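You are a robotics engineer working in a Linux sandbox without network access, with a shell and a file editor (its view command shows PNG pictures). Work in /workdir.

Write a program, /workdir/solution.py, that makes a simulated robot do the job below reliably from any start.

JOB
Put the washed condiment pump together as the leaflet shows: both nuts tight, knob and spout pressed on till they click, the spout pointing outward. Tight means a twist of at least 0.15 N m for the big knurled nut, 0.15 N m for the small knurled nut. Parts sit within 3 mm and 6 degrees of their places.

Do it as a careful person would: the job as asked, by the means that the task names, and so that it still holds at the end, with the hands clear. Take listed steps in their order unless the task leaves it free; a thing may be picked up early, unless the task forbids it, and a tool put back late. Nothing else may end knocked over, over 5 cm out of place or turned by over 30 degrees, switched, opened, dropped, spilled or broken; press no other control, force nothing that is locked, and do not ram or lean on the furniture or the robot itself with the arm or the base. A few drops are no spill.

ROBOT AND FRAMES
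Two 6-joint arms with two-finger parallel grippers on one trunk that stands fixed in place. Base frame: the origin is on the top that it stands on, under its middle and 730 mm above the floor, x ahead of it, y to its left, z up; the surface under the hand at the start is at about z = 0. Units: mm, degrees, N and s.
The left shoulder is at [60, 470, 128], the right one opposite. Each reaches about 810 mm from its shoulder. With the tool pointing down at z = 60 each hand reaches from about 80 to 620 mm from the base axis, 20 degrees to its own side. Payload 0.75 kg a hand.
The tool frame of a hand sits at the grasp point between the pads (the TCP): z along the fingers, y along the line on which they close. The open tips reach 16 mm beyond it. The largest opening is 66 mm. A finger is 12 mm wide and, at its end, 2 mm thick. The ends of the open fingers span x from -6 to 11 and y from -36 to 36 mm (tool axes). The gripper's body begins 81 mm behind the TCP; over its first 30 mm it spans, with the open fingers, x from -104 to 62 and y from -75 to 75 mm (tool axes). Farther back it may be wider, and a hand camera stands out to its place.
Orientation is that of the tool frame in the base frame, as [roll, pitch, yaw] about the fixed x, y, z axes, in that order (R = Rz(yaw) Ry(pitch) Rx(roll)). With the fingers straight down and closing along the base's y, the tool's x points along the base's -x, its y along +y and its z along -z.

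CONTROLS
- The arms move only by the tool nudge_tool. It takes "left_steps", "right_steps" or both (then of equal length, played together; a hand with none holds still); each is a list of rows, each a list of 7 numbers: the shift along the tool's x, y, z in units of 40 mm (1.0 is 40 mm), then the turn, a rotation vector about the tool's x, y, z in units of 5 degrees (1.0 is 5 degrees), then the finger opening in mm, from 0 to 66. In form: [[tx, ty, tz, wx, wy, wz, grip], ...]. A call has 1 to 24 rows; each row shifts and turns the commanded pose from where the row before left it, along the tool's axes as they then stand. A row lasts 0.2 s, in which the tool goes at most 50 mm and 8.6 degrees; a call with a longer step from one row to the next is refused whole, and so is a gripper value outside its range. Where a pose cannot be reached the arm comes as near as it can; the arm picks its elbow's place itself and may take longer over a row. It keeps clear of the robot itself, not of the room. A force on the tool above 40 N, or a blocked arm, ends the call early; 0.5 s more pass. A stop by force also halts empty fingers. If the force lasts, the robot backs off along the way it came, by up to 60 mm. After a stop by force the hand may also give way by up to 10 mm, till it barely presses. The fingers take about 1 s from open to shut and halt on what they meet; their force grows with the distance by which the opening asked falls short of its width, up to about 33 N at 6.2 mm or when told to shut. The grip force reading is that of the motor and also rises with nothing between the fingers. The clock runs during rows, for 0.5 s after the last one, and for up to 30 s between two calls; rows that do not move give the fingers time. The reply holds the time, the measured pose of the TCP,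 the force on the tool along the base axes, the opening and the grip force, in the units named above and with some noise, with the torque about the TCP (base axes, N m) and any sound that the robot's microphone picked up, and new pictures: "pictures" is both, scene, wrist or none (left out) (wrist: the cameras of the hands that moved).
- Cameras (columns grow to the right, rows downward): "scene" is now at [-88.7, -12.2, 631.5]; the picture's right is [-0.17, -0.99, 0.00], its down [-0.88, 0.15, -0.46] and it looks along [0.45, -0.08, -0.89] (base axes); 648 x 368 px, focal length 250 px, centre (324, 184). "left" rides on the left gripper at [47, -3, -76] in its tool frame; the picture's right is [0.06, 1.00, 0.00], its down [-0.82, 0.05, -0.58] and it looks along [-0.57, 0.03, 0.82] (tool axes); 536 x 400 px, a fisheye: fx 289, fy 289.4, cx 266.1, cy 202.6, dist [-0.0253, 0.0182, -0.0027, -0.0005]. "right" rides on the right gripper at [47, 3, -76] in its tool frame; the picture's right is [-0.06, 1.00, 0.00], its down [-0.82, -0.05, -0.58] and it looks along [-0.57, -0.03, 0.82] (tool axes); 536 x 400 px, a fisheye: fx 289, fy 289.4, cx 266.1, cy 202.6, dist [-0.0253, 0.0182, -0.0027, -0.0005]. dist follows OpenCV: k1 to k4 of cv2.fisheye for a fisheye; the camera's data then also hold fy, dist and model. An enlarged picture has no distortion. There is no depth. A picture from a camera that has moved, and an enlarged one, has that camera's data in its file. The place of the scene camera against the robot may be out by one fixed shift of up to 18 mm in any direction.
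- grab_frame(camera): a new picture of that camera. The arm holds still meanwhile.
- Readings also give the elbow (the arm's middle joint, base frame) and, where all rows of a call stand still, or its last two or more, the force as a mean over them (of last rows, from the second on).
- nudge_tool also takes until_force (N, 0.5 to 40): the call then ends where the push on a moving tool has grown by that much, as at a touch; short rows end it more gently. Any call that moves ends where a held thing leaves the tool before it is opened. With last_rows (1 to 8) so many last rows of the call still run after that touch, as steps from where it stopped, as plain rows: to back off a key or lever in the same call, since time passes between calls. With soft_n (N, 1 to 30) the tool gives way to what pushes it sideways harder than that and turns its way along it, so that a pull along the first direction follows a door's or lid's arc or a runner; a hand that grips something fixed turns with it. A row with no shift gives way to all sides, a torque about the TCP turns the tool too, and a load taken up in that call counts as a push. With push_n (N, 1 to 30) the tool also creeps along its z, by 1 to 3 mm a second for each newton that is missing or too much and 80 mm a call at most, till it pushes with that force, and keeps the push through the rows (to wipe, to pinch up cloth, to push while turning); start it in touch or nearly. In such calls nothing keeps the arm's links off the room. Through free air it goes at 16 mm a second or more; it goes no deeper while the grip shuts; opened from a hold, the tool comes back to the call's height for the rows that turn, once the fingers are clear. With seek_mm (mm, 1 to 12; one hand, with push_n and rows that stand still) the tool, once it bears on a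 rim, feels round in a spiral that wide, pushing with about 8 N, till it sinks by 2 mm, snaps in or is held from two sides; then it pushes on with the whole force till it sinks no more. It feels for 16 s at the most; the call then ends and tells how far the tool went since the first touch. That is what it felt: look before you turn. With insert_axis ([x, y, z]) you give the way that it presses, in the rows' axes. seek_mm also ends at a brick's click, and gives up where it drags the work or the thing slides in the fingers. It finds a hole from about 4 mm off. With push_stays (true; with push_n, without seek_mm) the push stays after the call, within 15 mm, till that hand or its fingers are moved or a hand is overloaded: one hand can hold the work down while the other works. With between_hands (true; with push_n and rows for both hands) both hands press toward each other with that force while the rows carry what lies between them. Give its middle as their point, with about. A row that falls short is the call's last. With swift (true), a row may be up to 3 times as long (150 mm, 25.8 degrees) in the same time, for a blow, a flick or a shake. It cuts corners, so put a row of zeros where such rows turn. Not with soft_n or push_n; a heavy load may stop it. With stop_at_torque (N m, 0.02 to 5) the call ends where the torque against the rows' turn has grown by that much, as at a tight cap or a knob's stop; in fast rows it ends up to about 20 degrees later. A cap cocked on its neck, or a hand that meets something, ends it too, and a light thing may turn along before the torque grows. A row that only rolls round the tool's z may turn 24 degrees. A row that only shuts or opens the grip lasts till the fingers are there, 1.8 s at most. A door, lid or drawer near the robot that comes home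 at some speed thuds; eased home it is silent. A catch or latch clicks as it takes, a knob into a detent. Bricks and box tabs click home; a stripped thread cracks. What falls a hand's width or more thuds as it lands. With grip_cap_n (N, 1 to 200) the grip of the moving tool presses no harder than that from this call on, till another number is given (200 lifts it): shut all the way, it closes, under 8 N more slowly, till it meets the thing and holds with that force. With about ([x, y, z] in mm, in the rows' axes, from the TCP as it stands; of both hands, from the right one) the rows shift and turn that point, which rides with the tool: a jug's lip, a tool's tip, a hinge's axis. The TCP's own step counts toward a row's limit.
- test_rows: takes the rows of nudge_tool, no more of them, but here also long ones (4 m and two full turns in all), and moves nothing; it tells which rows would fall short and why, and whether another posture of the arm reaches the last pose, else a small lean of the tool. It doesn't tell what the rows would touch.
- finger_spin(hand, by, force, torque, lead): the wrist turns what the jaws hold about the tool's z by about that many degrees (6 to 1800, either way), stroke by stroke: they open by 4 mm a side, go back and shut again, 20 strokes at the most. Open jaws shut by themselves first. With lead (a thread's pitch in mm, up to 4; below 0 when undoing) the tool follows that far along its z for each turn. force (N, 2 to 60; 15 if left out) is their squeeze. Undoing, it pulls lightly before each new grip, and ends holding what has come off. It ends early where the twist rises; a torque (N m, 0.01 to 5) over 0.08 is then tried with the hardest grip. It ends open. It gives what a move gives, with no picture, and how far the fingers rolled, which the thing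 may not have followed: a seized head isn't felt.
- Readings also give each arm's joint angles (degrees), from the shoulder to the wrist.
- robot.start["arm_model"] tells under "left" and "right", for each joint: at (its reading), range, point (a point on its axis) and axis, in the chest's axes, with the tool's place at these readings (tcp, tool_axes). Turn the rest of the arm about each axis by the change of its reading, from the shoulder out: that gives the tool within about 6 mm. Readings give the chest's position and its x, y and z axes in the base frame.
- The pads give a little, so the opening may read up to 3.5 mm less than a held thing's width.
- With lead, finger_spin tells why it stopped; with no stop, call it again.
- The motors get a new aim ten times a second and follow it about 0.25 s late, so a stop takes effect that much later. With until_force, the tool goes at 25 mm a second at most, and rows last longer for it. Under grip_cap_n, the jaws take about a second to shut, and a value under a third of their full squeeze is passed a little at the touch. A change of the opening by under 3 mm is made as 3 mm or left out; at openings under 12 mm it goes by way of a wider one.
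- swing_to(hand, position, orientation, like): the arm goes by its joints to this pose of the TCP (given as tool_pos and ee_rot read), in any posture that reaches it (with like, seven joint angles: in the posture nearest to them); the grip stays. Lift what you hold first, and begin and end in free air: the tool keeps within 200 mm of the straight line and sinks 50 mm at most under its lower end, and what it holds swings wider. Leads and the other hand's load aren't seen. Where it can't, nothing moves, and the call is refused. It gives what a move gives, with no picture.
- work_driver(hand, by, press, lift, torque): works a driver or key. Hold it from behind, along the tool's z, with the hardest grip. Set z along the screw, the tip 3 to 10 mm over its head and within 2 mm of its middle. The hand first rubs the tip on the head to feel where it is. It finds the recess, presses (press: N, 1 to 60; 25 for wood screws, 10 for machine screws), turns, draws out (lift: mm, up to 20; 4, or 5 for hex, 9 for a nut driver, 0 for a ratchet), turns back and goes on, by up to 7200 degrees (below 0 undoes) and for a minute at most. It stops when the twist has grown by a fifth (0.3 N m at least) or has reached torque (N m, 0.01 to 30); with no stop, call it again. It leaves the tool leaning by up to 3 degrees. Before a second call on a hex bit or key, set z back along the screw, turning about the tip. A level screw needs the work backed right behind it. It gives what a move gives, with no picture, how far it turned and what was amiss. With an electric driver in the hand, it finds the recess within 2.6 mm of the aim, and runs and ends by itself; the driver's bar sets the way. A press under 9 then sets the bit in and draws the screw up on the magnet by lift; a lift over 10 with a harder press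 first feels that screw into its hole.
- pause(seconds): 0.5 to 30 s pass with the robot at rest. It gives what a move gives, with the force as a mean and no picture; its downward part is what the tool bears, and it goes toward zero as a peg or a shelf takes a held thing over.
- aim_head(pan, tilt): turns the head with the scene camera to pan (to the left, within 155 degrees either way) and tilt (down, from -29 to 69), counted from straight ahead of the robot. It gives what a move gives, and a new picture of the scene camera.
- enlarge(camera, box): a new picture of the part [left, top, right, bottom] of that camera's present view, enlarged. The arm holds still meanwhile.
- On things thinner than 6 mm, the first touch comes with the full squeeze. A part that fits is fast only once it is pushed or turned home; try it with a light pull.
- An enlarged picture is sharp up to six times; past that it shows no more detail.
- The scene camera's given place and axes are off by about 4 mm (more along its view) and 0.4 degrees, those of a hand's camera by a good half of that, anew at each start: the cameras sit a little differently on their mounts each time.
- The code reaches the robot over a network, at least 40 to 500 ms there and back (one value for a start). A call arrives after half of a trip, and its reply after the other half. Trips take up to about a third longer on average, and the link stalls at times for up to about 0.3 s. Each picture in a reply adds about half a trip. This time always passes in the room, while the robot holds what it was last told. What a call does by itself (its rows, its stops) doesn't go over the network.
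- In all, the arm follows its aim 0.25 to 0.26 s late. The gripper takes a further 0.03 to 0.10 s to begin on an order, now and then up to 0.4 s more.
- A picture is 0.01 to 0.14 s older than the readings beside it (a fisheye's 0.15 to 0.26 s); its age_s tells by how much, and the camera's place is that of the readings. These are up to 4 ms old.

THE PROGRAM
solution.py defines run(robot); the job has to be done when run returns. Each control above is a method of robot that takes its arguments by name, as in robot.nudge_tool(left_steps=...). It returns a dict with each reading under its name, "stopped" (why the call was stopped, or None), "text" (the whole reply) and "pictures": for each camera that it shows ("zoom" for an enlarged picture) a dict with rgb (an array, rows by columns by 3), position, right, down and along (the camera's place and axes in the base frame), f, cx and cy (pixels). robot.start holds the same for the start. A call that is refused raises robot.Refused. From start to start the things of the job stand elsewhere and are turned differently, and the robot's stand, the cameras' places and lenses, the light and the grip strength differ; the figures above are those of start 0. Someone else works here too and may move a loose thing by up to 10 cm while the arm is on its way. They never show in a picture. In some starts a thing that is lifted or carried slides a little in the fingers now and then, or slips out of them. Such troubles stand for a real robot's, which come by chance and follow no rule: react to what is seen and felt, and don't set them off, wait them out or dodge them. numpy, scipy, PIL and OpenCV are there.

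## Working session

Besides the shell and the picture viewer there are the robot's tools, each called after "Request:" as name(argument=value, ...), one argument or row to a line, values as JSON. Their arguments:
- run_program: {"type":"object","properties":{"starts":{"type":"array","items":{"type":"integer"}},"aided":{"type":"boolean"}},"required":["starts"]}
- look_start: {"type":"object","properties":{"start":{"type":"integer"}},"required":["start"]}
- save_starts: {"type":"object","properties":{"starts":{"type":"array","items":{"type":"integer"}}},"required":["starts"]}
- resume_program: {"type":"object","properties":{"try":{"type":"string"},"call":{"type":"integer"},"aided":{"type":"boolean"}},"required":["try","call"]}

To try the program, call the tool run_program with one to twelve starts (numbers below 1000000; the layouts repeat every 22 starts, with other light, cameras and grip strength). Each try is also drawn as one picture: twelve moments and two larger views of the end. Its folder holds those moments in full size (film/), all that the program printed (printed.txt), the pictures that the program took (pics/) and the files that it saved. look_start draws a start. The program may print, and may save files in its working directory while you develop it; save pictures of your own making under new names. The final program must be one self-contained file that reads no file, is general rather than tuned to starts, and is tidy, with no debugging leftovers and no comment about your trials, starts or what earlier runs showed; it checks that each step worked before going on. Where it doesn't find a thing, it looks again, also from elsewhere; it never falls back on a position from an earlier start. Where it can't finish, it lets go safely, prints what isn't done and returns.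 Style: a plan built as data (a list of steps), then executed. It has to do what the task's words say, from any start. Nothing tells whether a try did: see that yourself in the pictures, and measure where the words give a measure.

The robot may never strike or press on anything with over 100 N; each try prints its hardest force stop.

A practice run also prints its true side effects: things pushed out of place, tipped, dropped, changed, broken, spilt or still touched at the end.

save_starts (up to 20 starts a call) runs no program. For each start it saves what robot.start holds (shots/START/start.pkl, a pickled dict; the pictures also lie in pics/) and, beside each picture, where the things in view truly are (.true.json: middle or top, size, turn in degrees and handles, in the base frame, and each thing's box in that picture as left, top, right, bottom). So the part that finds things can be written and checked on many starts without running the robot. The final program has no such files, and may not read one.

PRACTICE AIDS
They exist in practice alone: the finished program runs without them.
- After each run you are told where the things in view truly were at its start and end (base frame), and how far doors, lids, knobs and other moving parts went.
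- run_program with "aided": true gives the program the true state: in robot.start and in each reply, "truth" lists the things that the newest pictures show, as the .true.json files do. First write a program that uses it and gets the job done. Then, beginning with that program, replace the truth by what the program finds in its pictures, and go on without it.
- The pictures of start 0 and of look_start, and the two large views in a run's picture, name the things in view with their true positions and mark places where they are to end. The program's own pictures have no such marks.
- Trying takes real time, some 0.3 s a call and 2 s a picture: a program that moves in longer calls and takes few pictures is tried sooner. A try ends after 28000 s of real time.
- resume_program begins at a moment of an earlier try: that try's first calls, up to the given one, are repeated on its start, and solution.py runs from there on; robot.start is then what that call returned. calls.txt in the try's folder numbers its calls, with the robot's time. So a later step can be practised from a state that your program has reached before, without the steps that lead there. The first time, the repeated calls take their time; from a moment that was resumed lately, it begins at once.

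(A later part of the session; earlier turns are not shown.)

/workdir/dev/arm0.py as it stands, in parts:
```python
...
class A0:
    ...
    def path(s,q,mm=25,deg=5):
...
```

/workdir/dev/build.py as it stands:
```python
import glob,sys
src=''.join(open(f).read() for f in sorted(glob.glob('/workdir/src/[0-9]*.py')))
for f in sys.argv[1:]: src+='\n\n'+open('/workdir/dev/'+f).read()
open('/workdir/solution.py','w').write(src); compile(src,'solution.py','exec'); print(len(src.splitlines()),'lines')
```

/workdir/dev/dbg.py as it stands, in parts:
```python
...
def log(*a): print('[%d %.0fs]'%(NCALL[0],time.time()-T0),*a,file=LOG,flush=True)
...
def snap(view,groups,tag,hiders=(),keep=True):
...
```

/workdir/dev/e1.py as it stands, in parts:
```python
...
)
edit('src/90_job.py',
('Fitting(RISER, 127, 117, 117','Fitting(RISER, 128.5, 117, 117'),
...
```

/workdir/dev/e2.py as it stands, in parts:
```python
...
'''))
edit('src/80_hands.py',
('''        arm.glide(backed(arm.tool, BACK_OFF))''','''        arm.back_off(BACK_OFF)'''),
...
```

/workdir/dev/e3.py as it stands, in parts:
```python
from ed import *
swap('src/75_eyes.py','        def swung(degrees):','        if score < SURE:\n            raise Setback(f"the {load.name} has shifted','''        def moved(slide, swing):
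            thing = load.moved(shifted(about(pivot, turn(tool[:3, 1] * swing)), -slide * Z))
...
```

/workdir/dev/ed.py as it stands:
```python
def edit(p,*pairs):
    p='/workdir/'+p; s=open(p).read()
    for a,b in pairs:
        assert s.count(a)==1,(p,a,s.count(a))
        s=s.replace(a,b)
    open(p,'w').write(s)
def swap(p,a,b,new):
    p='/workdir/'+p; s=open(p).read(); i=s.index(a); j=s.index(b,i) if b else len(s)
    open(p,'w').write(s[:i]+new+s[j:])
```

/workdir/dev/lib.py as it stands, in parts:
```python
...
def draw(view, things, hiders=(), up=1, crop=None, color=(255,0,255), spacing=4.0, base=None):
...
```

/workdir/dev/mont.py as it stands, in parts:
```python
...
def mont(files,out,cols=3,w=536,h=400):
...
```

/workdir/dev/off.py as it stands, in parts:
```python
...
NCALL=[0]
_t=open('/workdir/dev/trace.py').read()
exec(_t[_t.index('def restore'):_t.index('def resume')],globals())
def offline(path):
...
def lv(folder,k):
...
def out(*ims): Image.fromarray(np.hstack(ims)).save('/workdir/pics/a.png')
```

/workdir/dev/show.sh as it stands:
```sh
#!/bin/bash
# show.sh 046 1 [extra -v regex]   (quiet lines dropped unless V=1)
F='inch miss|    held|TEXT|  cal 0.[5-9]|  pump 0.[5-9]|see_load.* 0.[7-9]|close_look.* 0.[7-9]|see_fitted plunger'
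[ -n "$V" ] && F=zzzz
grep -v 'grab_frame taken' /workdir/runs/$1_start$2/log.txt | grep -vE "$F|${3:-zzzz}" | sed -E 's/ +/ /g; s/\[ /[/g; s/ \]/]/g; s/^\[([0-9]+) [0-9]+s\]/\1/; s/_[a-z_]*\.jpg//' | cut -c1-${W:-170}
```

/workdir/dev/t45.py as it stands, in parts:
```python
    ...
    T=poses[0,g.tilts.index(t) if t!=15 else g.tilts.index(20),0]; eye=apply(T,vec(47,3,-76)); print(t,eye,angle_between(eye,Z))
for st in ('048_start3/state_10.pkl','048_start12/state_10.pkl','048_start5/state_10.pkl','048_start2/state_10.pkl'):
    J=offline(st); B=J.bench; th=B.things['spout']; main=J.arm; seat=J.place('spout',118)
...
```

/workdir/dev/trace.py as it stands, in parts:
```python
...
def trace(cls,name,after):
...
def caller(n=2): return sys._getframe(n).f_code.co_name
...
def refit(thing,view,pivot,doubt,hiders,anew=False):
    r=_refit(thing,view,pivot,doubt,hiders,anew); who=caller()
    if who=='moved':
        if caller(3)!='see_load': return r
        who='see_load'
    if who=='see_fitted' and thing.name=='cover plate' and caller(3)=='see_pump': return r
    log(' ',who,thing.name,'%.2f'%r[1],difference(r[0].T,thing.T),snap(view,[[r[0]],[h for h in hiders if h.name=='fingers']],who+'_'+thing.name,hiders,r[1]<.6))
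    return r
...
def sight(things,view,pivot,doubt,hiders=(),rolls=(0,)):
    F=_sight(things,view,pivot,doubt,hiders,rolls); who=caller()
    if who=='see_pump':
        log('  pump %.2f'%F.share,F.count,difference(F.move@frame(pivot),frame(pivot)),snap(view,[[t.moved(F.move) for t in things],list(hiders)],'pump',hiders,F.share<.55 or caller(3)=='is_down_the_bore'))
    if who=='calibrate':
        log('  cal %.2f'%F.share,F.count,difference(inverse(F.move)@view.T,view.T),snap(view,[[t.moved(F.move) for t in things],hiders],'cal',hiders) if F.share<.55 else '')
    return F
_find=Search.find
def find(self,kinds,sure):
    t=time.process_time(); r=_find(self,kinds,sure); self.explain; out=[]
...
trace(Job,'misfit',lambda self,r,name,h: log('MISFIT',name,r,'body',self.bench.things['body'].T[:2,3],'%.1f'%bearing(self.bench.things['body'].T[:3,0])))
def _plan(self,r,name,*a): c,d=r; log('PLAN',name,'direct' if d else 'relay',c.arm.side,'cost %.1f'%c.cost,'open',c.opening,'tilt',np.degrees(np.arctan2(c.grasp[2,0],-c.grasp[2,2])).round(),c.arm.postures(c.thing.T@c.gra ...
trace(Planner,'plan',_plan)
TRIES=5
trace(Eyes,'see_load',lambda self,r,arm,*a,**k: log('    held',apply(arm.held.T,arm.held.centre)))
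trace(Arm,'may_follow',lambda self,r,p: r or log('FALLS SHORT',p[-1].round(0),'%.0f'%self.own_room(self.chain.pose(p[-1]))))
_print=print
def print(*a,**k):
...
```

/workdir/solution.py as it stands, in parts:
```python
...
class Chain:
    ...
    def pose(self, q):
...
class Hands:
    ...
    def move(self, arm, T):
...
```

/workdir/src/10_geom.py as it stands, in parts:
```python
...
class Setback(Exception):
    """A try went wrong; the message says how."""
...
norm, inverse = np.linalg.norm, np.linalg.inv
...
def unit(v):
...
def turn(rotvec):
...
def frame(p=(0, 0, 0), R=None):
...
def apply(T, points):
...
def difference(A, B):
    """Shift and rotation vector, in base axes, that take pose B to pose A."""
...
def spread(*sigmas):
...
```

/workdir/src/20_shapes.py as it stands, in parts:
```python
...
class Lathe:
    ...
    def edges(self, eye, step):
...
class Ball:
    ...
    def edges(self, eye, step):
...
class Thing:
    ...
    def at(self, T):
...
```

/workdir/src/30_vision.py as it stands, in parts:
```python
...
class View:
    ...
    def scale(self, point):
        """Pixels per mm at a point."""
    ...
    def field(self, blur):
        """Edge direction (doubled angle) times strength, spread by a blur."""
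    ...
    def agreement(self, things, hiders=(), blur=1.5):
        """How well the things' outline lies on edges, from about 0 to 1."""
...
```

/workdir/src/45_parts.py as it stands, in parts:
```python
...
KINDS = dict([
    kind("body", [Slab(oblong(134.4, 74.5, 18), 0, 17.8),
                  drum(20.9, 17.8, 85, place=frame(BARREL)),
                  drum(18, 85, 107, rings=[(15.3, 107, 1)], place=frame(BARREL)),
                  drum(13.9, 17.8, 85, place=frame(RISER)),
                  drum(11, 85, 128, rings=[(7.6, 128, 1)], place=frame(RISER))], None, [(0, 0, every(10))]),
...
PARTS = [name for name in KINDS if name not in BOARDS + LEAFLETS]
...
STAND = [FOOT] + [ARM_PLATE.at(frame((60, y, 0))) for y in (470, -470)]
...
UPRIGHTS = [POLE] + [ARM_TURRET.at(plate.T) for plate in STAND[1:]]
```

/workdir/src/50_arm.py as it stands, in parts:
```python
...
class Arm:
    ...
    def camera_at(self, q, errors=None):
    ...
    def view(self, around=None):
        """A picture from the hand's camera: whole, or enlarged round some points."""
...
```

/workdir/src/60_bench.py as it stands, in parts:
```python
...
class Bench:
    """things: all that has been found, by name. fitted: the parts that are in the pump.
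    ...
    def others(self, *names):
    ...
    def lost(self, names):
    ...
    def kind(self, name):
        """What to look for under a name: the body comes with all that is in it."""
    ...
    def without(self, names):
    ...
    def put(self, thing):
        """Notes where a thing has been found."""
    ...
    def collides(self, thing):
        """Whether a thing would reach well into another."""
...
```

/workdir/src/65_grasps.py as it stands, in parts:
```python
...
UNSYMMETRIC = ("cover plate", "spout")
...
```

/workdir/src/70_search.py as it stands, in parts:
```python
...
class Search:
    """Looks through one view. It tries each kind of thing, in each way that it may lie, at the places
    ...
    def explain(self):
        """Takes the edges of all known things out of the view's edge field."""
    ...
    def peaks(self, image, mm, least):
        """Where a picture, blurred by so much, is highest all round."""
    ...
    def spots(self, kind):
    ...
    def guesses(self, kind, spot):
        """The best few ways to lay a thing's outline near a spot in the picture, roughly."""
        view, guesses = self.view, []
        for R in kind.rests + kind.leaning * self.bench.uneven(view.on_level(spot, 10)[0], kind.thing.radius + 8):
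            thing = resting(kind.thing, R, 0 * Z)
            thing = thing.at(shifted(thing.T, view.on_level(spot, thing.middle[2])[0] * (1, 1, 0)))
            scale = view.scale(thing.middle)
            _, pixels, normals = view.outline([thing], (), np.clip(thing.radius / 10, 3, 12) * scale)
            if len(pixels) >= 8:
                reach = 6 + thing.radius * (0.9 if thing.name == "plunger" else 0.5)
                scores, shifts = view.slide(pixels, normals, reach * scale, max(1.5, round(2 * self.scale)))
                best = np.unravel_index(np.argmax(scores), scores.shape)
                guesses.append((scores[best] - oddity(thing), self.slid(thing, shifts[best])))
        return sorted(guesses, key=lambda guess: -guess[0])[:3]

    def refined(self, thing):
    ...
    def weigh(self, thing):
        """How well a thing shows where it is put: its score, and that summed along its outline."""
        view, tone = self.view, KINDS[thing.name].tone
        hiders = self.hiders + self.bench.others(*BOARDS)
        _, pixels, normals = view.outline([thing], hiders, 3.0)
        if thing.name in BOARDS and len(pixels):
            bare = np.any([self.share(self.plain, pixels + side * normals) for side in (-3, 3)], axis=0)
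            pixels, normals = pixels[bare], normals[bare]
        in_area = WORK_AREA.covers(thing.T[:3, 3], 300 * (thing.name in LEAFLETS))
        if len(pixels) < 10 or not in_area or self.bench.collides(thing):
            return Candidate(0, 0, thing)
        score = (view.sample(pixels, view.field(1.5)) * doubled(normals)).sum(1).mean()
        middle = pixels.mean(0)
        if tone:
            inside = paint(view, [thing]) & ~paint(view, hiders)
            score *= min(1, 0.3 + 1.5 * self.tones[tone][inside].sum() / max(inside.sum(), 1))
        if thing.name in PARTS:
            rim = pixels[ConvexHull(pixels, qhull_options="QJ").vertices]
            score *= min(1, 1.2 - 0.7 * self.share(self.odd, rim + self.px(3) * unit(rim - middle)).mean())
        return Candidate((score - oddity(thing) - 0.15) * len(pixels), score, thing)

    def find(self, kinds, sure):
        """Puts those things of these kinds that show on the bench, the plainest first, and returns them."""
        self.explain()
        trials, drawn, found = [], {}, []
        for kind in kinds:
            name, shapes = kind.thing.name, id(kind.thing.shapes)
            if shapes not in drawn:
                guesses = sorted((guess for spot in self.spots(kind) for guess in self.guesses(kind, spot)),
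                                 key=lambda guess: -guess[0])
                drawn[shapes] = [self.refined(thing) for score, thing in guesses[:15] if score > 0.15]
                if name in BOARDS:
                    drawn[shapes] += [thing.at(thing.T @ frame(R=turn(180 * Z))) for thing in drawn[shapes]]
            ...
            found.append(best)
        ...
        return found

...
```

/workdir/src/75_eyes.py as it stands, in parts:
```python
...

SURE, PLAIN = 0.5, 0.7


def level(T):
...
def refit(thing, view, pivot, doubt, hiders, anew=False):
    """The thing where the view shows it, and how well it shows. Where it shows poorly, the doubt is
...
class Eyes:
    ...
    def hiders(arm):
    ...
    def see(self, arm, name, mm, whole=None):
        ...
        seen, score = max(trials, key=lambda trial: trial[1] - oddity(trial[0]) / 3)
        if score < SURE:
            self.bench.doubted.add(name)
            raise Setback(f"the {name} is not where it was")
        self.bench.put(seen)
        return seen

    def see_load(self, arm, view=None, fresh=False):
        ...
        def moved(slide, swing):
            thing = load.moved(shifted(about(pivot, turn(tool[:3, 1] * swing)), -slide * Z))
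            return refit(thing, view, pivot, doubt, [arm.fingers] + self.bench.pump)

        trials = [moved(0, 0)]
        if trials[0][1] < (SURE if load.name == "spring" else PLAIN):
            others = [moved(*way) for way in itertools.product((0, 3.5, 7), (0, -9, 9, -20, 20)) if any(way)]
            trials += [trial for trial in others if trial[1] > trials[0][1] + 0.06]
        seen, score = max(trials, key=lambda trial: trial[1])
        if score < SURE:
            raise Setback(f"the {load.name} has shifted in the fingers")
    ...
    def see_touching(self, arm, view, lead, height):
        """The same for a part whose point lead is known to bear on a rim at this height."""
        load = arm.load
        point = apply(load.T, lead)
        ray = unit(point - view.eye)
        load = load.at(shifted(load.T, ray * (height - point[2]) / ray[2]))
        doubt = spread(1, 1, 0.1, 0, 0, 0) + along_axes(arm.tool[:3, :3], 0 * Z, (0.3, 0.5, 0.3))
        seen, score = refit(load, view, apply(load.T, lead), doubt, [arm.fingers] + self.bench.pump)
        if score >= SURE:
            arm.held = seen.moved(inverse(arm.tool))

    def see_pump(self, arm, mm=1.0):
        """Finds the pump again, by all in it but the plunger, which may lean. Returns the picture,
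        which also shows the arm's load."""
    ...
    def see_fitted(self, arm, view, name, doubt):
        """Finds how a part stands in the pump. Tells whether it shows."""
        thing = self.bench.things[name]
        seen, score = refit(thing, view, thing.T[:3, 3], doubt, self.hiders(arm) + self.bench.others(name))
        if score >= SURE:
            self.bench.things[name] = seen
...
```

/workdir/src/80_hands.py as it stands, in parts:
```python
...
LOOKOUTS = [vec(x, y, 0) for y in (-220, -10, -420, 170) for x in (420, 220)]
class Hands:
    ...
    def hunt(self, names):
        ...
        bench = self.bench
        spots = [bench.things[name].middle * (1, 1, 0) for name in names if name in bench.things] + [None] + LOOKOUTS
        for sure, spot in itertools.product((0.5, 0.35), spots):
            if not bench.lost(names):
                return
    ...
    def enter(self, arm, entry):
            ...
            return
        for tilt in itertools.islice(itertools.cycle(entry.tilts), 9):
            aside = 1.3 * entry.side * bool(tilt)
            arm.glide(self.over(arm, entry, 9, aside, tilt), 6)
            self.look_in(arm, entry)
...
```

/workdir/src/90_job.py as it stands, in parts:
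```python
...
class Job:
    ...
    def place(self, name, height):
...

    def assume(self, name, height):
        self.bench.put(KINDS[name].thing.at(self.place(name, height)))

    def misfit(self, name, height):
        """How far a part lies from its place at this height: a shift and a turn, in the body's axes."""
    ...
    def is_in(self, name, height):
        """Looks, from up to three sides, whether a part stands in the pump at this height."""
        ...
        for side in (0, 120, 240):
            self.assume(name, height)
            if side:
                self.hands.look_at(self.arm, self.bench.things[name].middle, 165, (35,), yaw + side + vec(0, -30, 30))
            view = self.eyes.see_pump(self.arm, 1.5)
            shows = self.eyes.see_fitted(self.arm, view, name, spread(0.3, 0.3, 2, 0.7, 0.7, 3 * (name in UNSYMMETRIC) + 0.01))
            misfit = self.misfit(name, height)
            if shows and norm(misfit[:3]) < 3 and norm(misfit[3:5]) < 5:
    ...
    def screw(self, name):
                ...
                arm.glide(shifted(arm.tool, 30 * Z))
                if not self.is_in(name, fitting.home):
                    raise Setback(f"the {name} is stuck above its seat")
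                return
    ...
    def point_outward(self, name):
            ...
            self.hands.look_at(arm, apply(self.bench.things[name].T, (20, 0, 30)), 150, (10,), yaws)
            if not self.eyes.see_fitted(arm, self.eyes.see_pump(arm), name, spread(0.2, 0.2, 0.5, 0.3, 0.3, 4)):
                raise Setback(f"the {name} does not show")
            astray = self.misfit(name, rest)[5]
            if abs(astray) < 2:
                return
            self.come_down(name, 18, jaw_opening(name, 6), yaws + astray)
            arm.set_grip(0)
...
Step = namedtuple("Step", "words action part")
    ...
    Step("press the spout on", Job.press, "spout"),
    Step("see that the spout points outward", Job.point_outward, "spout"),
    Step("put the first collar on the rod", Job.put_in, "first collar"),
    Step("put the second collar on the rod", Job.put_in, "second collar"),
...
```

```bash
cd /workdir; cat > /tmp/e6.py <<'EOF'
import sys; sys.path.insert(0,'/workdir/dev')
from ed import *
edit('src/75_eyes.py',
('''            others = [moved(*way) for way in itertools.product((0, 3.5, 7), (0, -9, 9, -20, 20)) if any(way)]
            trials += [trial for trial in others if trial[1] > trials[0][1] + 0.06]
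        seen, score = max(trials, key=lambda trial: trial[1])
''','''            trials += [moved(*way) for way in itertools.product((0, 3.5, 7), (0, -9, 9, -20, 20)) if any(way)]
        seen, score, _ = max(trials, key=lambda trial: trial[1] - trial[2])
'''),
('''            return refit(thing, view, pivot, doubt, [arm.fingers] + self.bench.pump)

''','''            handicap = 0.06 * bool(slide or swing) + 0.007 * (slide + abs(swing))
            return *refit(thing, view, pivot, doubt, [arm.fingers] + self.bench.pump), handicap

'''),
('''        """The same for a part whose point lead is known to bear on a rim at this height."""
        load = arm.load
        point = apply(load.T, lead)
        ray = unit(point - view.eye)
''','''        """The same for a part whose point lead is known to bear on a rim at this height. That tells
        how far off it is, unless it is seen from the side."""
        load = arm.load
        point = apply(load.T, lead)
        ray = unit(point - view.eye)
        if ray[2] > -SIDE_ON or abs(height - point[2]) > 2.5:
            return
'''),
('SURE, PLAIN = 0.5, 0.7\n','SURE, PLAIN = 0.5, 0.7\nSIDE_ON = 0.45\n'),
('''        thing = self.bench.things[name]
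        seen, score = refit(thing, view, thing.T[:3, 3], doubt, self.hiders(arm) + self.bench.others(name))
''','''        thing, hiders = self.bench.things[name], self.hiders(arm) + self.bench.others(name)
        spins = [thing.at(thing.T @ frame(R=turn(Z * yaw))) for yaw in (range(-60, 61, 2) if name == "spout" else (0,))]
        spins.sort(key=lambda spun: -view.agreement([spun], hiders, 3))
        seen, score = max((refit(spun, view, spun.T[:3, 3], doubt, hiders) for spun in spins[:5]), key=lambda trial: trial[1])
'''))
edit('src/80_hands.py',
('''        for tilt in itertools.islice(itertools.cycle(entry.tilts), 9):
            aside = 1.3 * entry.side * bool(tilt)
''','''        side_on = unit(arm.camera_at(arm.q)[:3, 3] - apply(arm.load.T, entry.lead))[2] < SIDE_ON
        for attempt, tilt in zip(range(9), itertools.cycle(entry.tilts)):
            aside = min(1.3 + side_on + 0.3 * attempt, 3) * entry.side * bool(tilt)
'''))
edit('src/90_job.py',
('''    def assume(self, name, height):
        self.bench.put(KINDS[name].thing.at(self.place(name, height)))
''','''    def assume(self, name, height, yaw=0.0):
        self.bench.put(KINDS[name].thing.at(self.place(name, height) @ frame(R=turn(Z * yaw))))
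'''),
('''spread(0.3, 0.3, 2, 0.7, 0.7, 3 * (name in UNSYMMETRIC) + 0.01))
''','''spread(0.3, 0.3, 2, 0.7, 0.7, 2 * (name in UNSYMMETRIC) + 0.01))
'''),
('''                self.assume(name, height)
                return True
        return False

    def is_down''','''                self.assume(name, height, misfit[5])
                return True
        return False

    def is_down'''),
('''spread(0.2, 0.2, 0.5, 0.3, 0.3, 4)):''','''spread(0.2, 0.2, 0.5, 0.3, 0.3, 2)):'''),
('''            if abs(astray) < 2:
                return
''','''            self.assume(name, rest, astray)
            if abs(astray) < 2:
                return
'''),
('''        if not self.is_in(name, fitting.home):
            raise Setback(f"the {name} does not sit as it should")''','''        if not self.is_in(name, fitting.home) or abs(self.misfit(name, fitting.home)[5]) > 6:
            raise Setback(f"the {name} does not sit as it should")'''),
('''    Step("see that the spout points outward", Job.point_outward, "spout"),
''',''))
EOF
python /tmp/e6.py; V=1 dev/show.sh 048 5 'grip|  cal|held|TEXT|inch' | sed -n '/^14[0-9] /,/^166/p' | awk '!/see_load/ || $1!=p {print} /see_load/{p=$1}' | head -40; V=1 dev/show.sh 048 3 | grep -B8 -A3 "outlet ball has shifted" | cut -c1-120 | tail -8
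```

```text
141 glide miss [-0.71 0.31 1.24 0.2 -0.18 -0.21] F [0.7 1.3 -0.4]
142 see_load small nut 0.79 [-0. 0.36 0.3 -0.45 -0.02 -0.] d088
144 go right [51. 9. 90. 2. 81. -80.] miss [-1.22 -0.93 -2.54 -0.46 0.15 -0.03] lag [-0.01 -0.75 -0.45 0.05 -0.11 -0.12]
146 pump 0.65 312 [-0.73 -0.84 -0.23 -0.19 -0.09 -0.07] d089
146 see_load small nut 0.79 [0. -0.01 0.02 -0.07 -0.4 -0.] d090
146 OFFSET [-14.37 15.54 18.03] lean 0.3
147 glide miss [0.52 -0.18 -1.12 0.03 -0.03 0.17] F [2.3 2.2 -0.1]
148 pump 0.76 413 [-0.18 0.48 0.05 0.06 -0.23 -0.13] d091
148 see_load small nut 0.66 [-0.06 -0.02 0.09 -0.44 0.69 0.12] d092
148 OFFSET [1.36 -1.3 7.71] lean 8.0
149 glide miss [0.69 0.21 -1.54 -0.11 -0.08 -0.08] F [-0.1 -0.8 -2.5]
152 pump 0.84 337 [-0.49 -0.39 -0.06 -0.06 -0.13 -0.12] d107
152 see_load small nut 0.47 [0.03 -0. -0.12 -0.31 0.26 -0.] d108
152 PRINT put the small nut on the riser: the small nut has shifted in the fingers
154 glide miss [-0.83 -1.38 -0.2 -0.17 0.03 0.] F [-3. -2.4 -3.1]
154 WITHDRAWN right small nut
155 go right [51. 8. 92. 2. 80. -94.] miss [-0.51 -0.62 0.41 -0.02 -0.08 0.09] lag [-0.01 -0.79 -0.57 0.09 0.06 -0.01]
157 pump 0.66 235 [-0.69 0.14 0.04 0.51 -0.13 0.18] d123
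157 see_load small nut 0.81 [0.08 0.18 0.13 0.68 -0.47 -0.] d124
157 OFFSET [-17.51 12.38 20.05] lean 0.9
158 glide miss [0.05 -0.99 0.59 -0.17 0.02 -0.01] F [2.7 3. 0.5]
159 pump 0.75 332 [0.71 -0.1 -0.28 0.25 -0.31 -0.04] d125
159 see_load small nut 0.70 [-0.01 -0.02 0.04 -0.43 0.23 0.07] d126
159 OFFSET [0.23 -2.78 10.11] lean 8.0
160 glide miss [1.76 1.43 -0.92 -0.06 0.04 -0.08] F [5.2 5. 0.7]
163 pump 0.81 276 [-0.66 -1.02 -0.26 -0.22 0.19 0.14] d127
163 see_load small nut 0.41 [-0.3 0.13 -0.1 0.41 2.01 0.03] d128
163 PRINT put the small nut on the riser: the small nut has shifted in the fingers
165 glide miss [-0.02 0.26 -1.14 0.07 0.06 0.04] F [-0.2 0.7 -1.3]
165 WITHDRAWN right small nut
166 go right [78. 24. 92. 2. 64. -103.] miss [-1.14 -1.13 0.98 0.05 0.02 0.15] lag [-0.02 -0.72 -0.5 0.12 0. -0.]
330 see_load outlet ball 0.41 [2.64 -2.31 8.58 -5.21 -5.24 0.12] d203
330 see_load outlet ball 0.40 [2.95 -2.58 9.89 -6.15 -6.19 0.15] d204
330 see_load outlet ball 0.44 [2.45 -2.15 8.1 -4.83 -4.85 0.11] d205
330 SETBACK in see_load the outlet ball has shifted in the fingers
330 PRINT put the outlet ball into the riser: the outlet ball has shifted in the fingers
332 TEXT test_rows every row is in reach
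333 glide miss [-0.87 -5.25 -10.58 -1.33 0.13 -0.02] F [1.1 5.9 -0.8]
333 WITHDRAWN right outlet ball
```

```bash
cd /workdir; python dev/mont.py pics/a.png 4 runs/048_start5/d092*.jpg runs/048_start5/d108*.jpg runs/048_start5/d128*.jpg runs/048_start3/d19[0-3]*.jpg;  V=1 dev/show.sh 048 3 'grip|  cal|TEXT' | sed -n '/^32[3-9] /,/^330/p' | head -20
```

```text
324 inch miss [-5.86 -9.44 -4.01] [-1.01 -0.07 -0.74] F [-1.5 -0.7 12.1]
326 inch miss [-5.65 -8.36 -4.02] [-1.13 -1.21 0.37] F [-2.1 -14.6 7.4]
329 glide miss [-1.59 -7.58 -16.08 -1.72 0.2 -0.2] F [0.9 1.4 -1.5]
330 see_load outlet ball 0.47 [0.79 -0.13 4.33 0.27 0.28 -0.03] d191
```

View /workdir/pics/a.png

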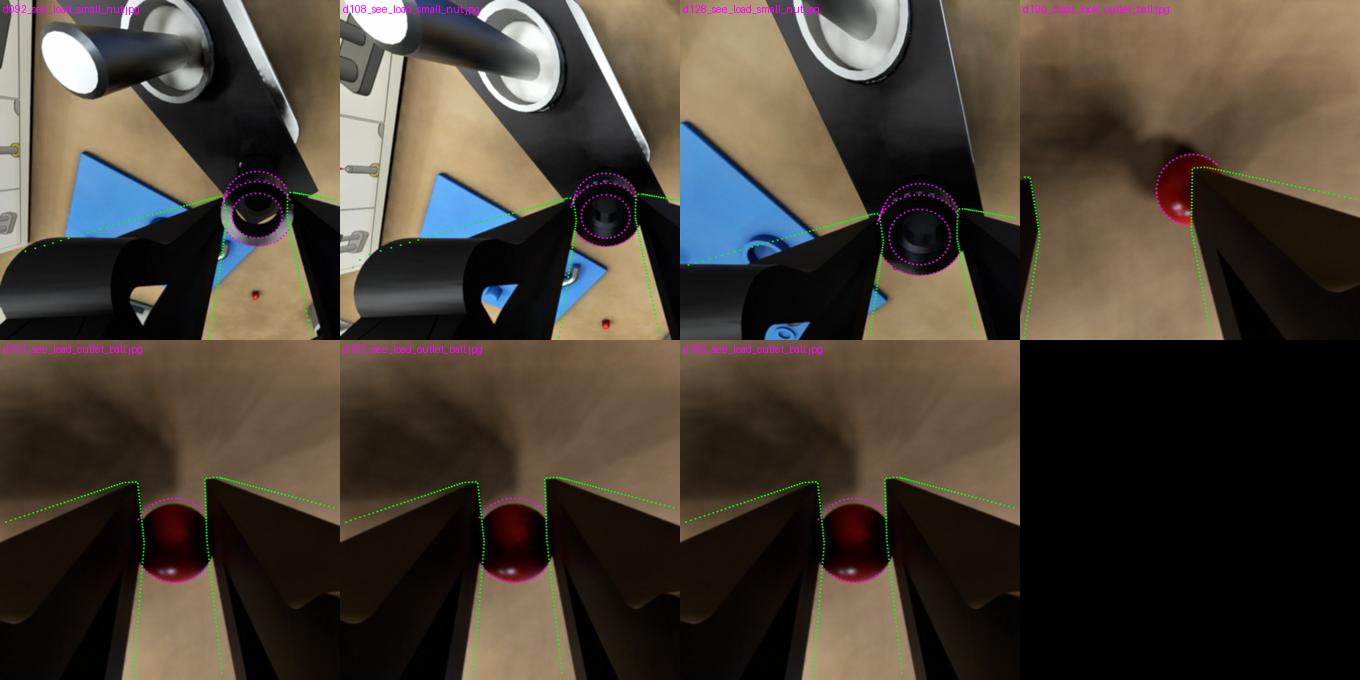

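```bash
cd /workdir; cat > /tmp/e7.py <<'EOF'
import sys; sys.path.insert(0,'/workdir/dev')
from ed import *
edit('src/75_eyes.py',
('''        if score < SURE:
            raise Setback(f"the {load.name} has shifted in the fingers")
        arm.held = seen.moved(inverse(tool))
''','''        if score >= SURE:
            arm.held = seen.moved(inverse(tool))
        elif fresh or trials[0][1] < FAINT:
            raise Setback(f"the {load.name} has shifted in the fingers")
'''),
('SURE, PLAIN = 0.5, 0.7\n','FAINT, SURE, PLAIN = 0.3, 0.5, 0.7\n'))
EOF
python /tmp/e7.py;  V=1 dev/show.sh 048 3 'grip|  cal|held|TEXT|inch|see_load|OFFSET|pump|glide|see_touching' | sed -n '/^49[0-9] /,$p' | tail -32
```

```text
(no output)
```

```bash
cd /workdir; V=1 dev/show.sh 048 3 'grip|  cal|held|TEXT|inch|see_load|OFFSET|pump|glide|see_touching' | tail -36
```

```text
523 SET ASIDE
524 WITHDRAWN left None
524 PLAN spout direct right cost 6.6 open 45 tilt -50.0 [76. 29. 100. -5. 91. -14.] [66. 5. 117. -58. 64. 113.] [119. -181. 14.] [355. -207. 118.]
525 go right [77. 30. 88. -5. 102. -15.] miss [-0.57 -1.16 0.4 -0.1 0.14 0.34] lag [-0.94 1. -2.58 1.45 1.29 0.79]
527 close_look spout 0.48 [0.4 0.01 -1.39 -1.01 0.03 -0.14] d762
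527 FIND ['spout'] 0.3 0s -> d763
527 PRINT put the spout on the riser: the spout is not where it was
528 WITHDRAWN right None
529 WITHDRAWN left None
530 go right [40. 4. 89. -3. 95. -19.] miss [3.63 2.99 5.46 1.12 0.89 0.43] lag [-0.65 0.69 -2.18 1.05 0.89 1.19]
531 FIND ['spout'] 0.5 5s -> spout [506. -569. 23.] tilt 171 a0.00 d764
531 PLAN spout relay right cost 26.5 open 45 tilt 130.0 [-34. 34. 93. 47. 80. -140.] [58. 21. 113. 33. 72. 40.] [506. -569. 23.] [139. -153. 14.]
533 go right [-37. 38. 80. 45. 91. -136.] miss [21.21 0.07 -0.57 1.78 -0.08 1.17] lag [-1.05 0.29 -1.78 0.65 0.49 0.79]
534 FIND ['spout'] 0.5 1s -> d766
535 close_look spout 0.10 [5.77 -4.49 6.03 -1.94 9.14 5.76] d767
535 FIND ['spout'] 0.3 2s -> d768
535 PRINT put the spout on the riser: the spout is not where it was
537 WITHDRAWN right None
538 WITHDRAWN left None
540 go right [18. 22. 73. 14. 97. -131.] miss [11.24 -1.27 2.36 0.78 -0.38 0.76] lag [-1.15 -0.31 -0.98 0.22 -0.31 0.79]
541 FIND ['spout', 'second collar'] 0.5 2s -> d769
542 go right [-11. 20. 68. -7. 84. -130.] miss [16.06 -1.18 1.47 1.01 -1.1 0.61] lag [-1.02 -0.71 -0.58 -0.18 -0.59 1.18]
543 FIND ['spout'] 0.5 4s -> spout [449. -582. 21.] tilt 169 a0.72 d770
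543 PLAN spout relay right cost 26.1 open 45 tilt 130.0 [4. 16. 117. -51. 60. 114.] [106. 15. 125. -46. 61. -43.] [449. -582. 21.] [101. -153. 14.]
545 go right [9. 13. 112. -46. 67. 110.] miss [15.36 0.9 1.88 1.22 -1.79 0.78] lag [-0.79 -1.04 -0.18 -0.29 -0.19 1.53]
546 FIND ['spout'] 0.5 4s -> spout [523. -466. 19.] tilt 177 a0.00 d772
547 close_look spout 0.00 [-0.59 0.5 1.91 -0.46 -3.18 0.41] d773
547 FIND ['spout'] 0.3 4s -> spout [523. -466. 19.] tilt 177 a0.00 d774
548 close_look spout 0.00 [-0.67 0.33 2.17 -0.9 -3.5 0.12] d775
548 PRINT put the spout on the riser: the spout is not where it was
549 WITHDRAWN right None
550 WITHDRAWN left None
551 WITHDRAWN right None
552 WITHDRAWN left None
553 go right [-3. -16. 94. -1. 100. -2.] miss [7.48 -4.99 5.03 0.47 -1.36 0.06] lag [-0.39 -1.34 0.22 -0.52 -0.02 1.93]
553 PRINT Gave up: 5 tries have failed. Not done: put the spout on the riser; point the spout outward; press the spout on; see that the spout points outward; put the firs
```

```bash
cd /workdir; python - <<'EOF'
import sys,glob; sys.path.insert(0,'dev')
from mont import mont
mont([glob.glob('runs/048_start3/d%03d_*.jpg'%k)[0] for k in (762,763,764,770,772,774)],'pics/a.png',3,500,380)
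EOF
```

```text
(no output)
```

View /workdir/pics/a.png

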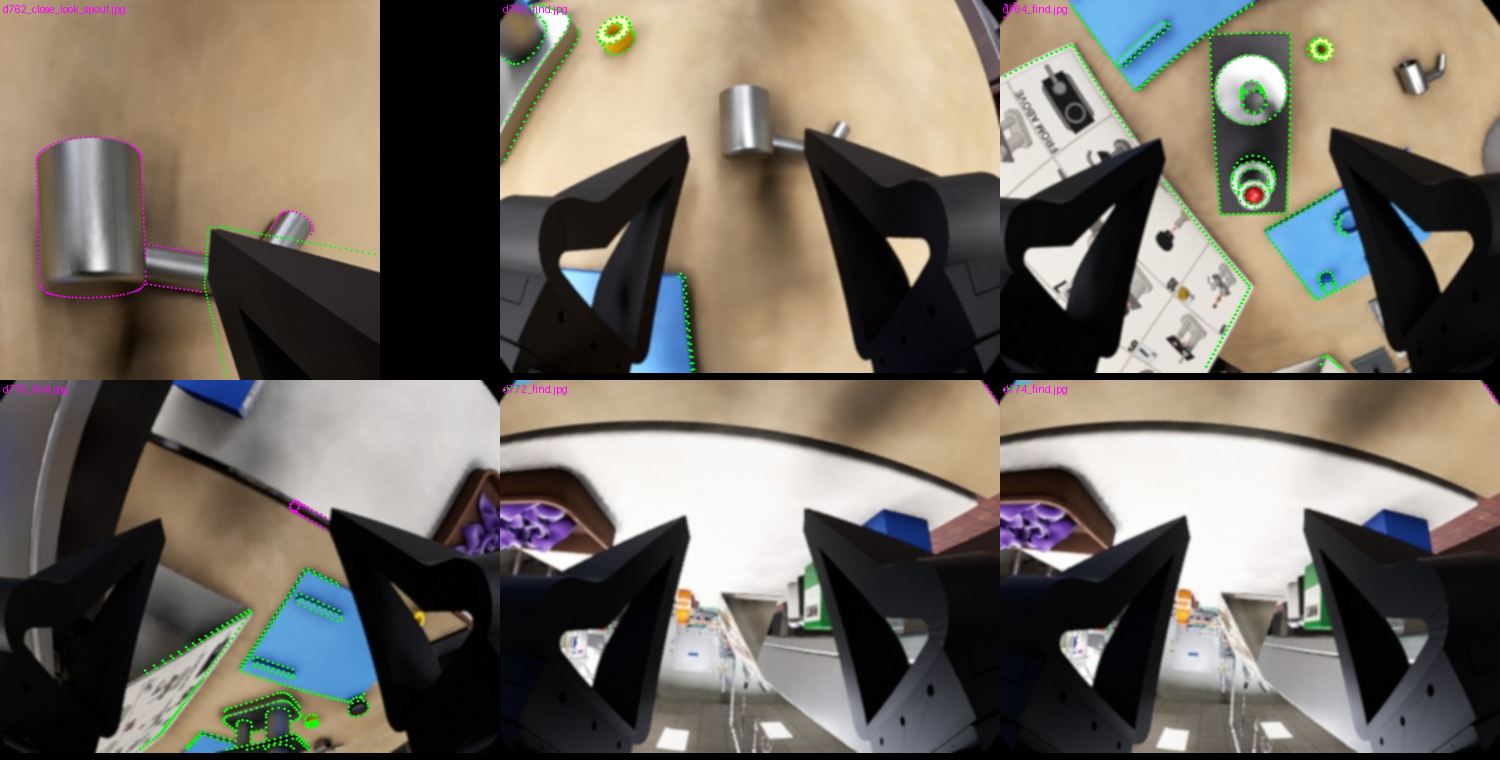

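```bash
cd /workdir/dev; ls ../runs/048_start3/d76*.pkl ../runs/048_start3/d77*.pkl; cat > t46.py <<'EOF'
from off import *
import lib
V,g,hid=lv('048_start3',763)
B=Bench(); B.things={t.name:t for t in g[1]}
S=Search(V,B,hid+UPRIGHTS+STAND); S.explain(); k=KINDS['spout']
sp=S.spots(k); print(S.scale,sp)
print(S.peaks(S.enclosed,max(3,k.thing.radius/5),.12))
ims=[(m*255).astype(np.uint8)[...,None].repeat(3,2) for m in (S.area,S.odd,S.enclosed)]
for s in sp:
    for sc,t in S.guesses(k,s):
        r=S.refined(t); print(s,'%.2f'%sc,t.middle,S.weigh(r)[:2],r.middle)
out(np.clip(V.image,0,255).astype(np.uint8),*ims[1:])
EOF
python t46.py
```

```text
../runs/048_start3/d760.pkl
../runs/048_start3/d761.pkl
../runs/048_start3/d762.pkl
../runs/048_start3/d763.pkl
../runs/048_start3/d765.pkl
../runs/048_start3/d766.pkl
../runs/048_start3/d767.pkl
../runs/048_start3/d768.pkl
../runs/048_start3/d769.pkl
../runs/048_start3/d771.pkl
../runs/048_start3/d773.pkl
../runs/048_start3/d775.pkl
1.8396195799322013 [array([267, 132])]
[array([267, 132])]
[267 132] 0.27 [ 117.07 -187.31   10.76] (np.float32(0.19115362), np.float32(0.15130037)) [ 121.29 -184.62   16.7 ]
[267 132] 0.27 [ 116.29 -169.25   18.98] (np.float64(0.27283836454153054), np.float64(0.15293374585528527)) [ 117.26 -168.44   18.98]
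[267 132] 0.26 [ 118.7  -165.05   18.98] (np.float64(-6.3136956715956325), np.float64(0.08061872888356447)) [ 119.46 -160.68   18.98]
```

View /workdir/pics/a.png

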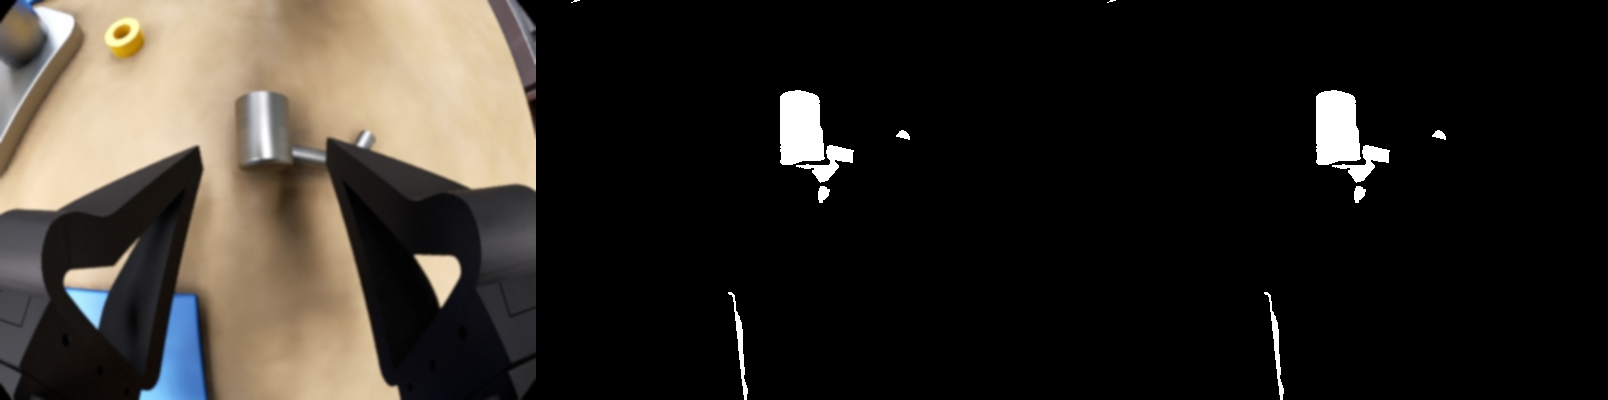

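```bash
cd /workdir; cat > /tmp/e8.py <<'EOF'
import sys; sys.path.insert(0,'/workdir/dev')
from ed import *
edit('src/80_hands.py',
('''        spots = [bench.things[name].middle * (1, 1, 0) for name in names if name in bench.things] + [None] + LOOKOUTS
        for sure, spot in itertools.product((0.5, 0.35), spots):
''','''        last = [bench.things[name].middle * (1, 1, 0) for name in bench.lost(names) if name in bench.things]
        for sure, spot in itertools.product((0.5, 0.35), last + [None] + LOOKOUTS):
'''))
edit('src/70_search.py',
('''        """The best few ways to lay a thing's outline near a spot in the picture, roughly."""''','''        """Ways to lay a thing's outline near a spot in the picture, roughly; the best first."""'''),
('''        return sorted(guesses, key=lambda guess: -guess[0])[:3]
''','''        return sorted(guesses, key=lambda guess: -guess[0])
'''),
('''                guesses = sorted((guess for spot in self.spots(kind) for guess in self.guesses(kind, spot)),
                                 key=lambda guess: -guess[0])
''','''                spots = self.spots(kind)
                guesses = [guess for spot in spots for guess in self.guesses(kind, spot)[:max(3, 15 // len(spots))]]
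                guesses.sort(key=lambda guess: -guess[0])
'''),
('''        if len(pixels) < 10 or not in_area or self.bench.collides(thing):
''','''        whole = len(thing.edges(view.eye, 3.0 / view.scale(thing.T[:3, 3]))[0]) * (thing.name in PARTS)
        if len(pixels) < max(10, 0.5 * whole) or not in_area or self.bench.collides(thing):
'''))
edit('src/75_eyes.py',('''        if score < SURE:
            self.bench.doubted.add(name)''','''        if score < SURE - 0.1:
            self.bench.doubted.add(name)'''))
EOF
python /tmp/e8.py; cd dev; export OMP_NUM_THREADS=1 OPENBLAS_NUM_THREADS=1; cat > t47.py <<'EOF'
from off import *
V,g,hid=lv('048_start3',763)
B=Bench(); B.things={t.name:t for t in g[1]}
print([t.middle for t in Search(V,B,hid+UPRIGHTS+STAND).find([KINDS['spout']],.3)])
J=offline('048_start1/state_r280.pkl'); B=J.bench
for k in (133,134):
  V,g,hid=lv('048_start1',k)
import pickle
P=pickle.load(open('/workdir/runs/048_start1/state_r280.pkl','rb'))
print(B.kind('body').thing.radius, B.collides(B.kind('body').thing.at(B.things['body'].T)), B.without(['body']).collides(B.kind('body').thing.at(B.things['body'].T)))
EOF
python t47.py; cat det.py; ls ../runs/048_start1/pics | tail -5
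```

```text
[]
112.58587115415128 True False
from lib import *
NM={'pump body':'body','big knurled nut':'big nut','small knurled nut':'small nut','plunger knob':'knob','pump spout':'spout'}
def detect(s):
    sc,zs,tr=survey_rec(s); V=View(sc); locate_camera(V); M=View(mosaic_of(sc,zs),V.T); B=Bench(); ts=[time.time()]
    S=Search(V,B,UPRIGHTS+STAND); S.find([KINDS[n] for n in LEAFLETS],.35); S=Search(M,B,UPRIGHTS+STAND)
    for names in ((BOARDS,.4),(['body'],.4),(PARTS[1:9],.6),(PARTS[1:],.35)): S.find([KINDS[n] for n in B.lost(names[0])],names[1]); ts.append(time.time())
    return B,M,S,tr,np.diff(ts)
def report(s,B,M,tr,dt):
    out=[]; CT=pickle.load(open('/workdir/dev/camT.pkl','rb'))
    for n in KINDS:
        c=[o for o in tr if NM.get(o['name'],o['name'])==('portion collar' if 'collar' in n else 'leaflet' if 'leaflet' in n else n)]
        if n not in B.things: out.append(n+' MISSING'+('' if c else '(no truth)')); continue
        t=B.things[n]
        if not c: continue
        o=min(c,key=lambda o:norm(t.middle-o['centre'])); d=t.middle-o['centre']; tl=angle_between(t.axis,Z); dtl=abs(tl-o['tilt'])
        if n in REVERSIBLE: dtl=min(dtl,abs(180-tl-o['tilt']))
        if 'ball' in n or 'leaflet' in n: dtl=0
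        a=M.agreement([t],B.others(n,*BOARDS))
        if 'leaflet' in n:
            a=M.agreement([t],B.others(n,*BOARDS))
            if t.T[1,3]<200 and a<.55: out.append('leaflet %s %.2f'%(t.T[:3,3].round(0),a))
            continue
        if norm(d)>4.5 or dtl>5 or a<.42: out.append('%s %s tilt %.0f/%d a%.2f'%(n,d.round(0),tl,o['tilt'],a))
    print(s,dt.round(0),'; '.join(out),flush=True)
def one(s):
    B,M,S,tr,dt=detect(s); report(s,B,M,tr,dt)
    im=draw(M,B.others(),UPRIGHTS,1,spacing=5); C=S.clutter()
    for c,p in zip(C,M.project(C*(1,1,0))): cv2.circle(im,(int(p[0]),int(p[1])),3,(0,int(255-3*c[2]),int(3*c[2])),-1)
    Image.fromarray(im).save(f'/workdir/pics/det{s}.jpg',quality=85)
    pickle.dump({n:t.T for n,t in B.things.items()},open(f'/workdir/pics/det{s}.pkl','wb'))
if __name__=='__main__':
    from multiprocessing import Pool
    L=[int(a) for a in sys.argv[1:]] or range(20)
    with Pool(2) as p: p.map(one,L,1)
308_zoom.png
313_zoom.json
313_zoom.png
317_right.json
317_right.png
```

```bash
cd /workdir/dev; export OMP_NUM_THREADS=1 OPENBLAS_NUM_THREADS=1; cat > t46.py <<'EOF'
from off import *
import lib
true=lv('048_start3',762)[1][0][0]
V,g,hid=lv('048_start3',763)
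B=Bench(); B.things={t.name:t for t in g[1]}
S=Search(V,B,hid+UPRIGHTS+STAND); S.explain(); k=KINDS['spout']
sp=S.spots(k); print(true.middle,S.weigh(true)[:2],S.weigh(S.refined(true))[:2],V.agreement([true],hid))
for s in sp:
    for n,(sc,t) in enumerate(S.guesses(k,s)):
        d=difference(t.T,true.T)
        if norm(d[3:])<25:
            r=S.refined(t); print(n,'%.2f'%sc,d,S.weigh(r)[:2],difference(r.T,true.T))
f=V.field(1.5); out(draw(V,[true],hid,3,crop=20),draw(V,[true],hid,3,crop=20,base=(norm(f,axis=2)*255).astype(np.uint8)[...,None].repeat(3,2)))
EOF
python t46.py
```

```text
[ 119.75 -180.88   12.07] (np.float32(25.348206), np.float32(0.33916572)) (np.float32(27.3287), np.float32(0.3570356)) 0.33107686042785645
0 0.27 [-0.97 -3.77 -1.57  1.38 -0.33  5.73] (np.float32(0.19115362), np.float32(0.15130037)) [ 3.92 -0.3   1.19 -4.06  9.52  6.71]
12 0.20 [-2.15 -2.29 -1.57  1.33 -0.47 -6.27] (np.float32(8.697592), np.float32(0.21958074)) [-0.84 -0.29 -1.42  1.28  3.46 -6.96]
30 0.16 [ 1.37 -2.28 -1.57  1.41 -0.19 17.73] (np.float32(-9.147797), np.float32(0.093181394)) [ 5.92  0.44 -0.96 -0.71  6.12 17.65]
75 0.12 [ -4.95  -6.87  -1.57   1.28  -0.61 -18.27] (np.float32(-5.1854806), np.float32(0.10678767)) [ -3.69  -8.31  -0.61  -0.13   0.41 -14.92]
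```

View /workdir/pics/a.png

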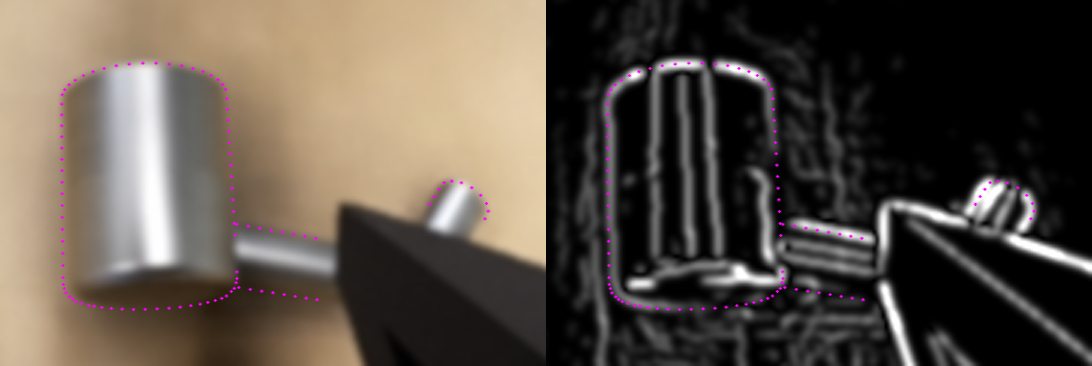

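```bash
cd /workdir; sed -i 's/        if score < SURE - 0.1:/        if score < FAINT + 0.08:/' src/75_eyes.py; cd dev; export OMP_NUM_THREADS=1 OPENBLAS_NUM_THREADS=1; time python det.py; cd ..; cat > /tmp/e9.py <<'EOF'
import sys; sys.path.insert(0,'/workdir/dev')
from ed import *
edit('dev/trace.py',
("""    if who=='moved':
        if caller(3)!='see_load': return r
        who='see_load'
    if who=='see_fitted' and thing.name=='cover plate' and caller(3)=='see_pump': return r
""","""    if who=='moved':
        if sys._getframe(1).f_locals['slide'] or sys._getframe(1).f_locals['swing']: return r
        who='see_load'
    if who=='<genexpr>': return r
"""),
("""    if who=='see_pump':
        log('  pump %.2f'%F.share,F.count,difference(F.move@frame(pivot),frame(pivot)),snap(view,[[t.moved(F.move) for t in things],list(hiders)],'pump',hiders,F.share<.55 or caller(3)=='is_down_the_bore'))
""","""    if who=='within': PUMPS.append(F)
"""),
("_find=Search.find\n","""PUMPS=[]
_see_pump=Eyes.see_pump
def see_pump(self,arm,mm=1.0):
    PUMPS.clear(); T=self.bench.things['body'].T@frame(100*Z)
    try: view=_see_pump(self,arm,mm)
    except Setback: log('  pump LOST',['%.2f'%F.share for F in PUMPS]); raise
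    best=max(F.share for F in PUMPS); hid=self.hiders(arm)
    log('  pump %.2f'%PUMPS[0].share,'(%.2f)'%best if len(PUMPS)>1 else '',PUMPS[0].count,difference(self.bench.things['body'].T@frame(100*Z),T),snap(view,[self.bench.pump,hid],'pump',hid,best<.55 or caller()=='is_down_the_bore'))
    return view
Eyes.see_pump=see_pump
_see_fitted=Eyes.see_fitted
def see_fitted(self,arm,view,name,doubt):
    old=self.bench.things[name]; r=_see_fitted(self,arm,view,name,doubt); new=self.bench.things[name]
    if caller()!='see_plate':
        hid=self.hiders(arm)+self.bench.others(name); a=view.agreement([new],hid)
        log('  see_fitted',name,'%.2f'%a,r,difference(new.T,old.T),snap(view,[[new],[arm.fingers]],'fitted_'+name,hid,a<.6))
    return r
Eyes.see_fitted=see_fitted
_see_load=Eyes.see_load
def see_load(self,arm,*a,**k):
    old=arm.load; _see_load(self,arm,*a,**k); d=difference(arm.load.T,old.T)
    if norm(d[:3])>2 or norm(d[3:])>4: log('  LOAD MOVED',old.name,d)
Eyes.see_load=see_load
_find=Search.find
"""),
("trace(Eyes,'see_load',lambda self,r,arm,*a,**k: log('    held',apply(arm.held.T,arm.held.centre)))\n",""),
("np.degrees(np.arctan2(c.grasp[2,0],-c.grasp[2,2])).round()","-np.degrees(np.arctan2(c.grasp[2,0],-c.grasp[2,2])).round()"),
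("trace(Arm,'may_follow'","trace(Arm,'swing',lambda self,r,T,**k: log('SWING',self.side,difference(self.read_pose,T),self.chain.pose(self.q+self.lag)[:3,3]-T[:3,3]))\ntrace(Arm,'may_follow'"))
EOF
python /tmp/e9.py; python dev/build.py dbg.py trace.py; python -c "import ast;ast.parse(open('solution.py').read())"
```

```text
0 [ 6.  3. 11. 11.] 
1 [ 7.  3. 10. 13.] second collar MISSING
3 [ 7.  3. 10. 11.] 
2 [ 7.  2.  8. 14.] knob [-3.  1. -0.] tilt 90/98 a0.43
4 [ 7.  3. 10. 12.] knob [-1.  5.  3.] tilt 54/0 a0.68
5 [ 7.  3.  8. 15.] 
7 [ 7.  3.  8. 10.] 
6 [ 6.  3.  9. 15.] 
8 [ 7.  3.  9. 10.] 
9 [ 7.  3.  9. 11.] plunger [-4. -2.  2.] tilt 99/96 a0.58
10 [ 6.  3.  9. 12.] inlet ball [ 7.  0. -9.] tilt 0/0 a0.64; spout [-4. -1.  2.] tilt 86/92 a0.67; leaflet [ 494. -153.    0.] 0.52
11 [ 6.  2.  9. 13.] 
12 [ 7.  3.  9. 12.] knob [-4. -1.  3.] tilt 58/0 a0.66; spout [-7. -0.  4.] tilt 86/92 a0.46
13 [ 6.  2.  9. 10.] 
14 [ 6.  2.  8. 10.] spout [ 1. -1. -5.] tilt 78/79 a0.58
15 [ 7.  3.  9. 11.] 
16 [ 6.  2.  8. 10.] 
17 [ 6.  3. 10. 12.] 
18 [ 7.  2.  9. 11.] second collar [0. 1. 1.] tilt 35/28 a0.95
19 [ 6.  3.  9. 11.] second collar MISSING; small nut [ 60. 573.   0.] tilt 0/0 a0.21
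2552 lines
real	5m8.388s
user	9m55.214s
sys	0m3.076s
```

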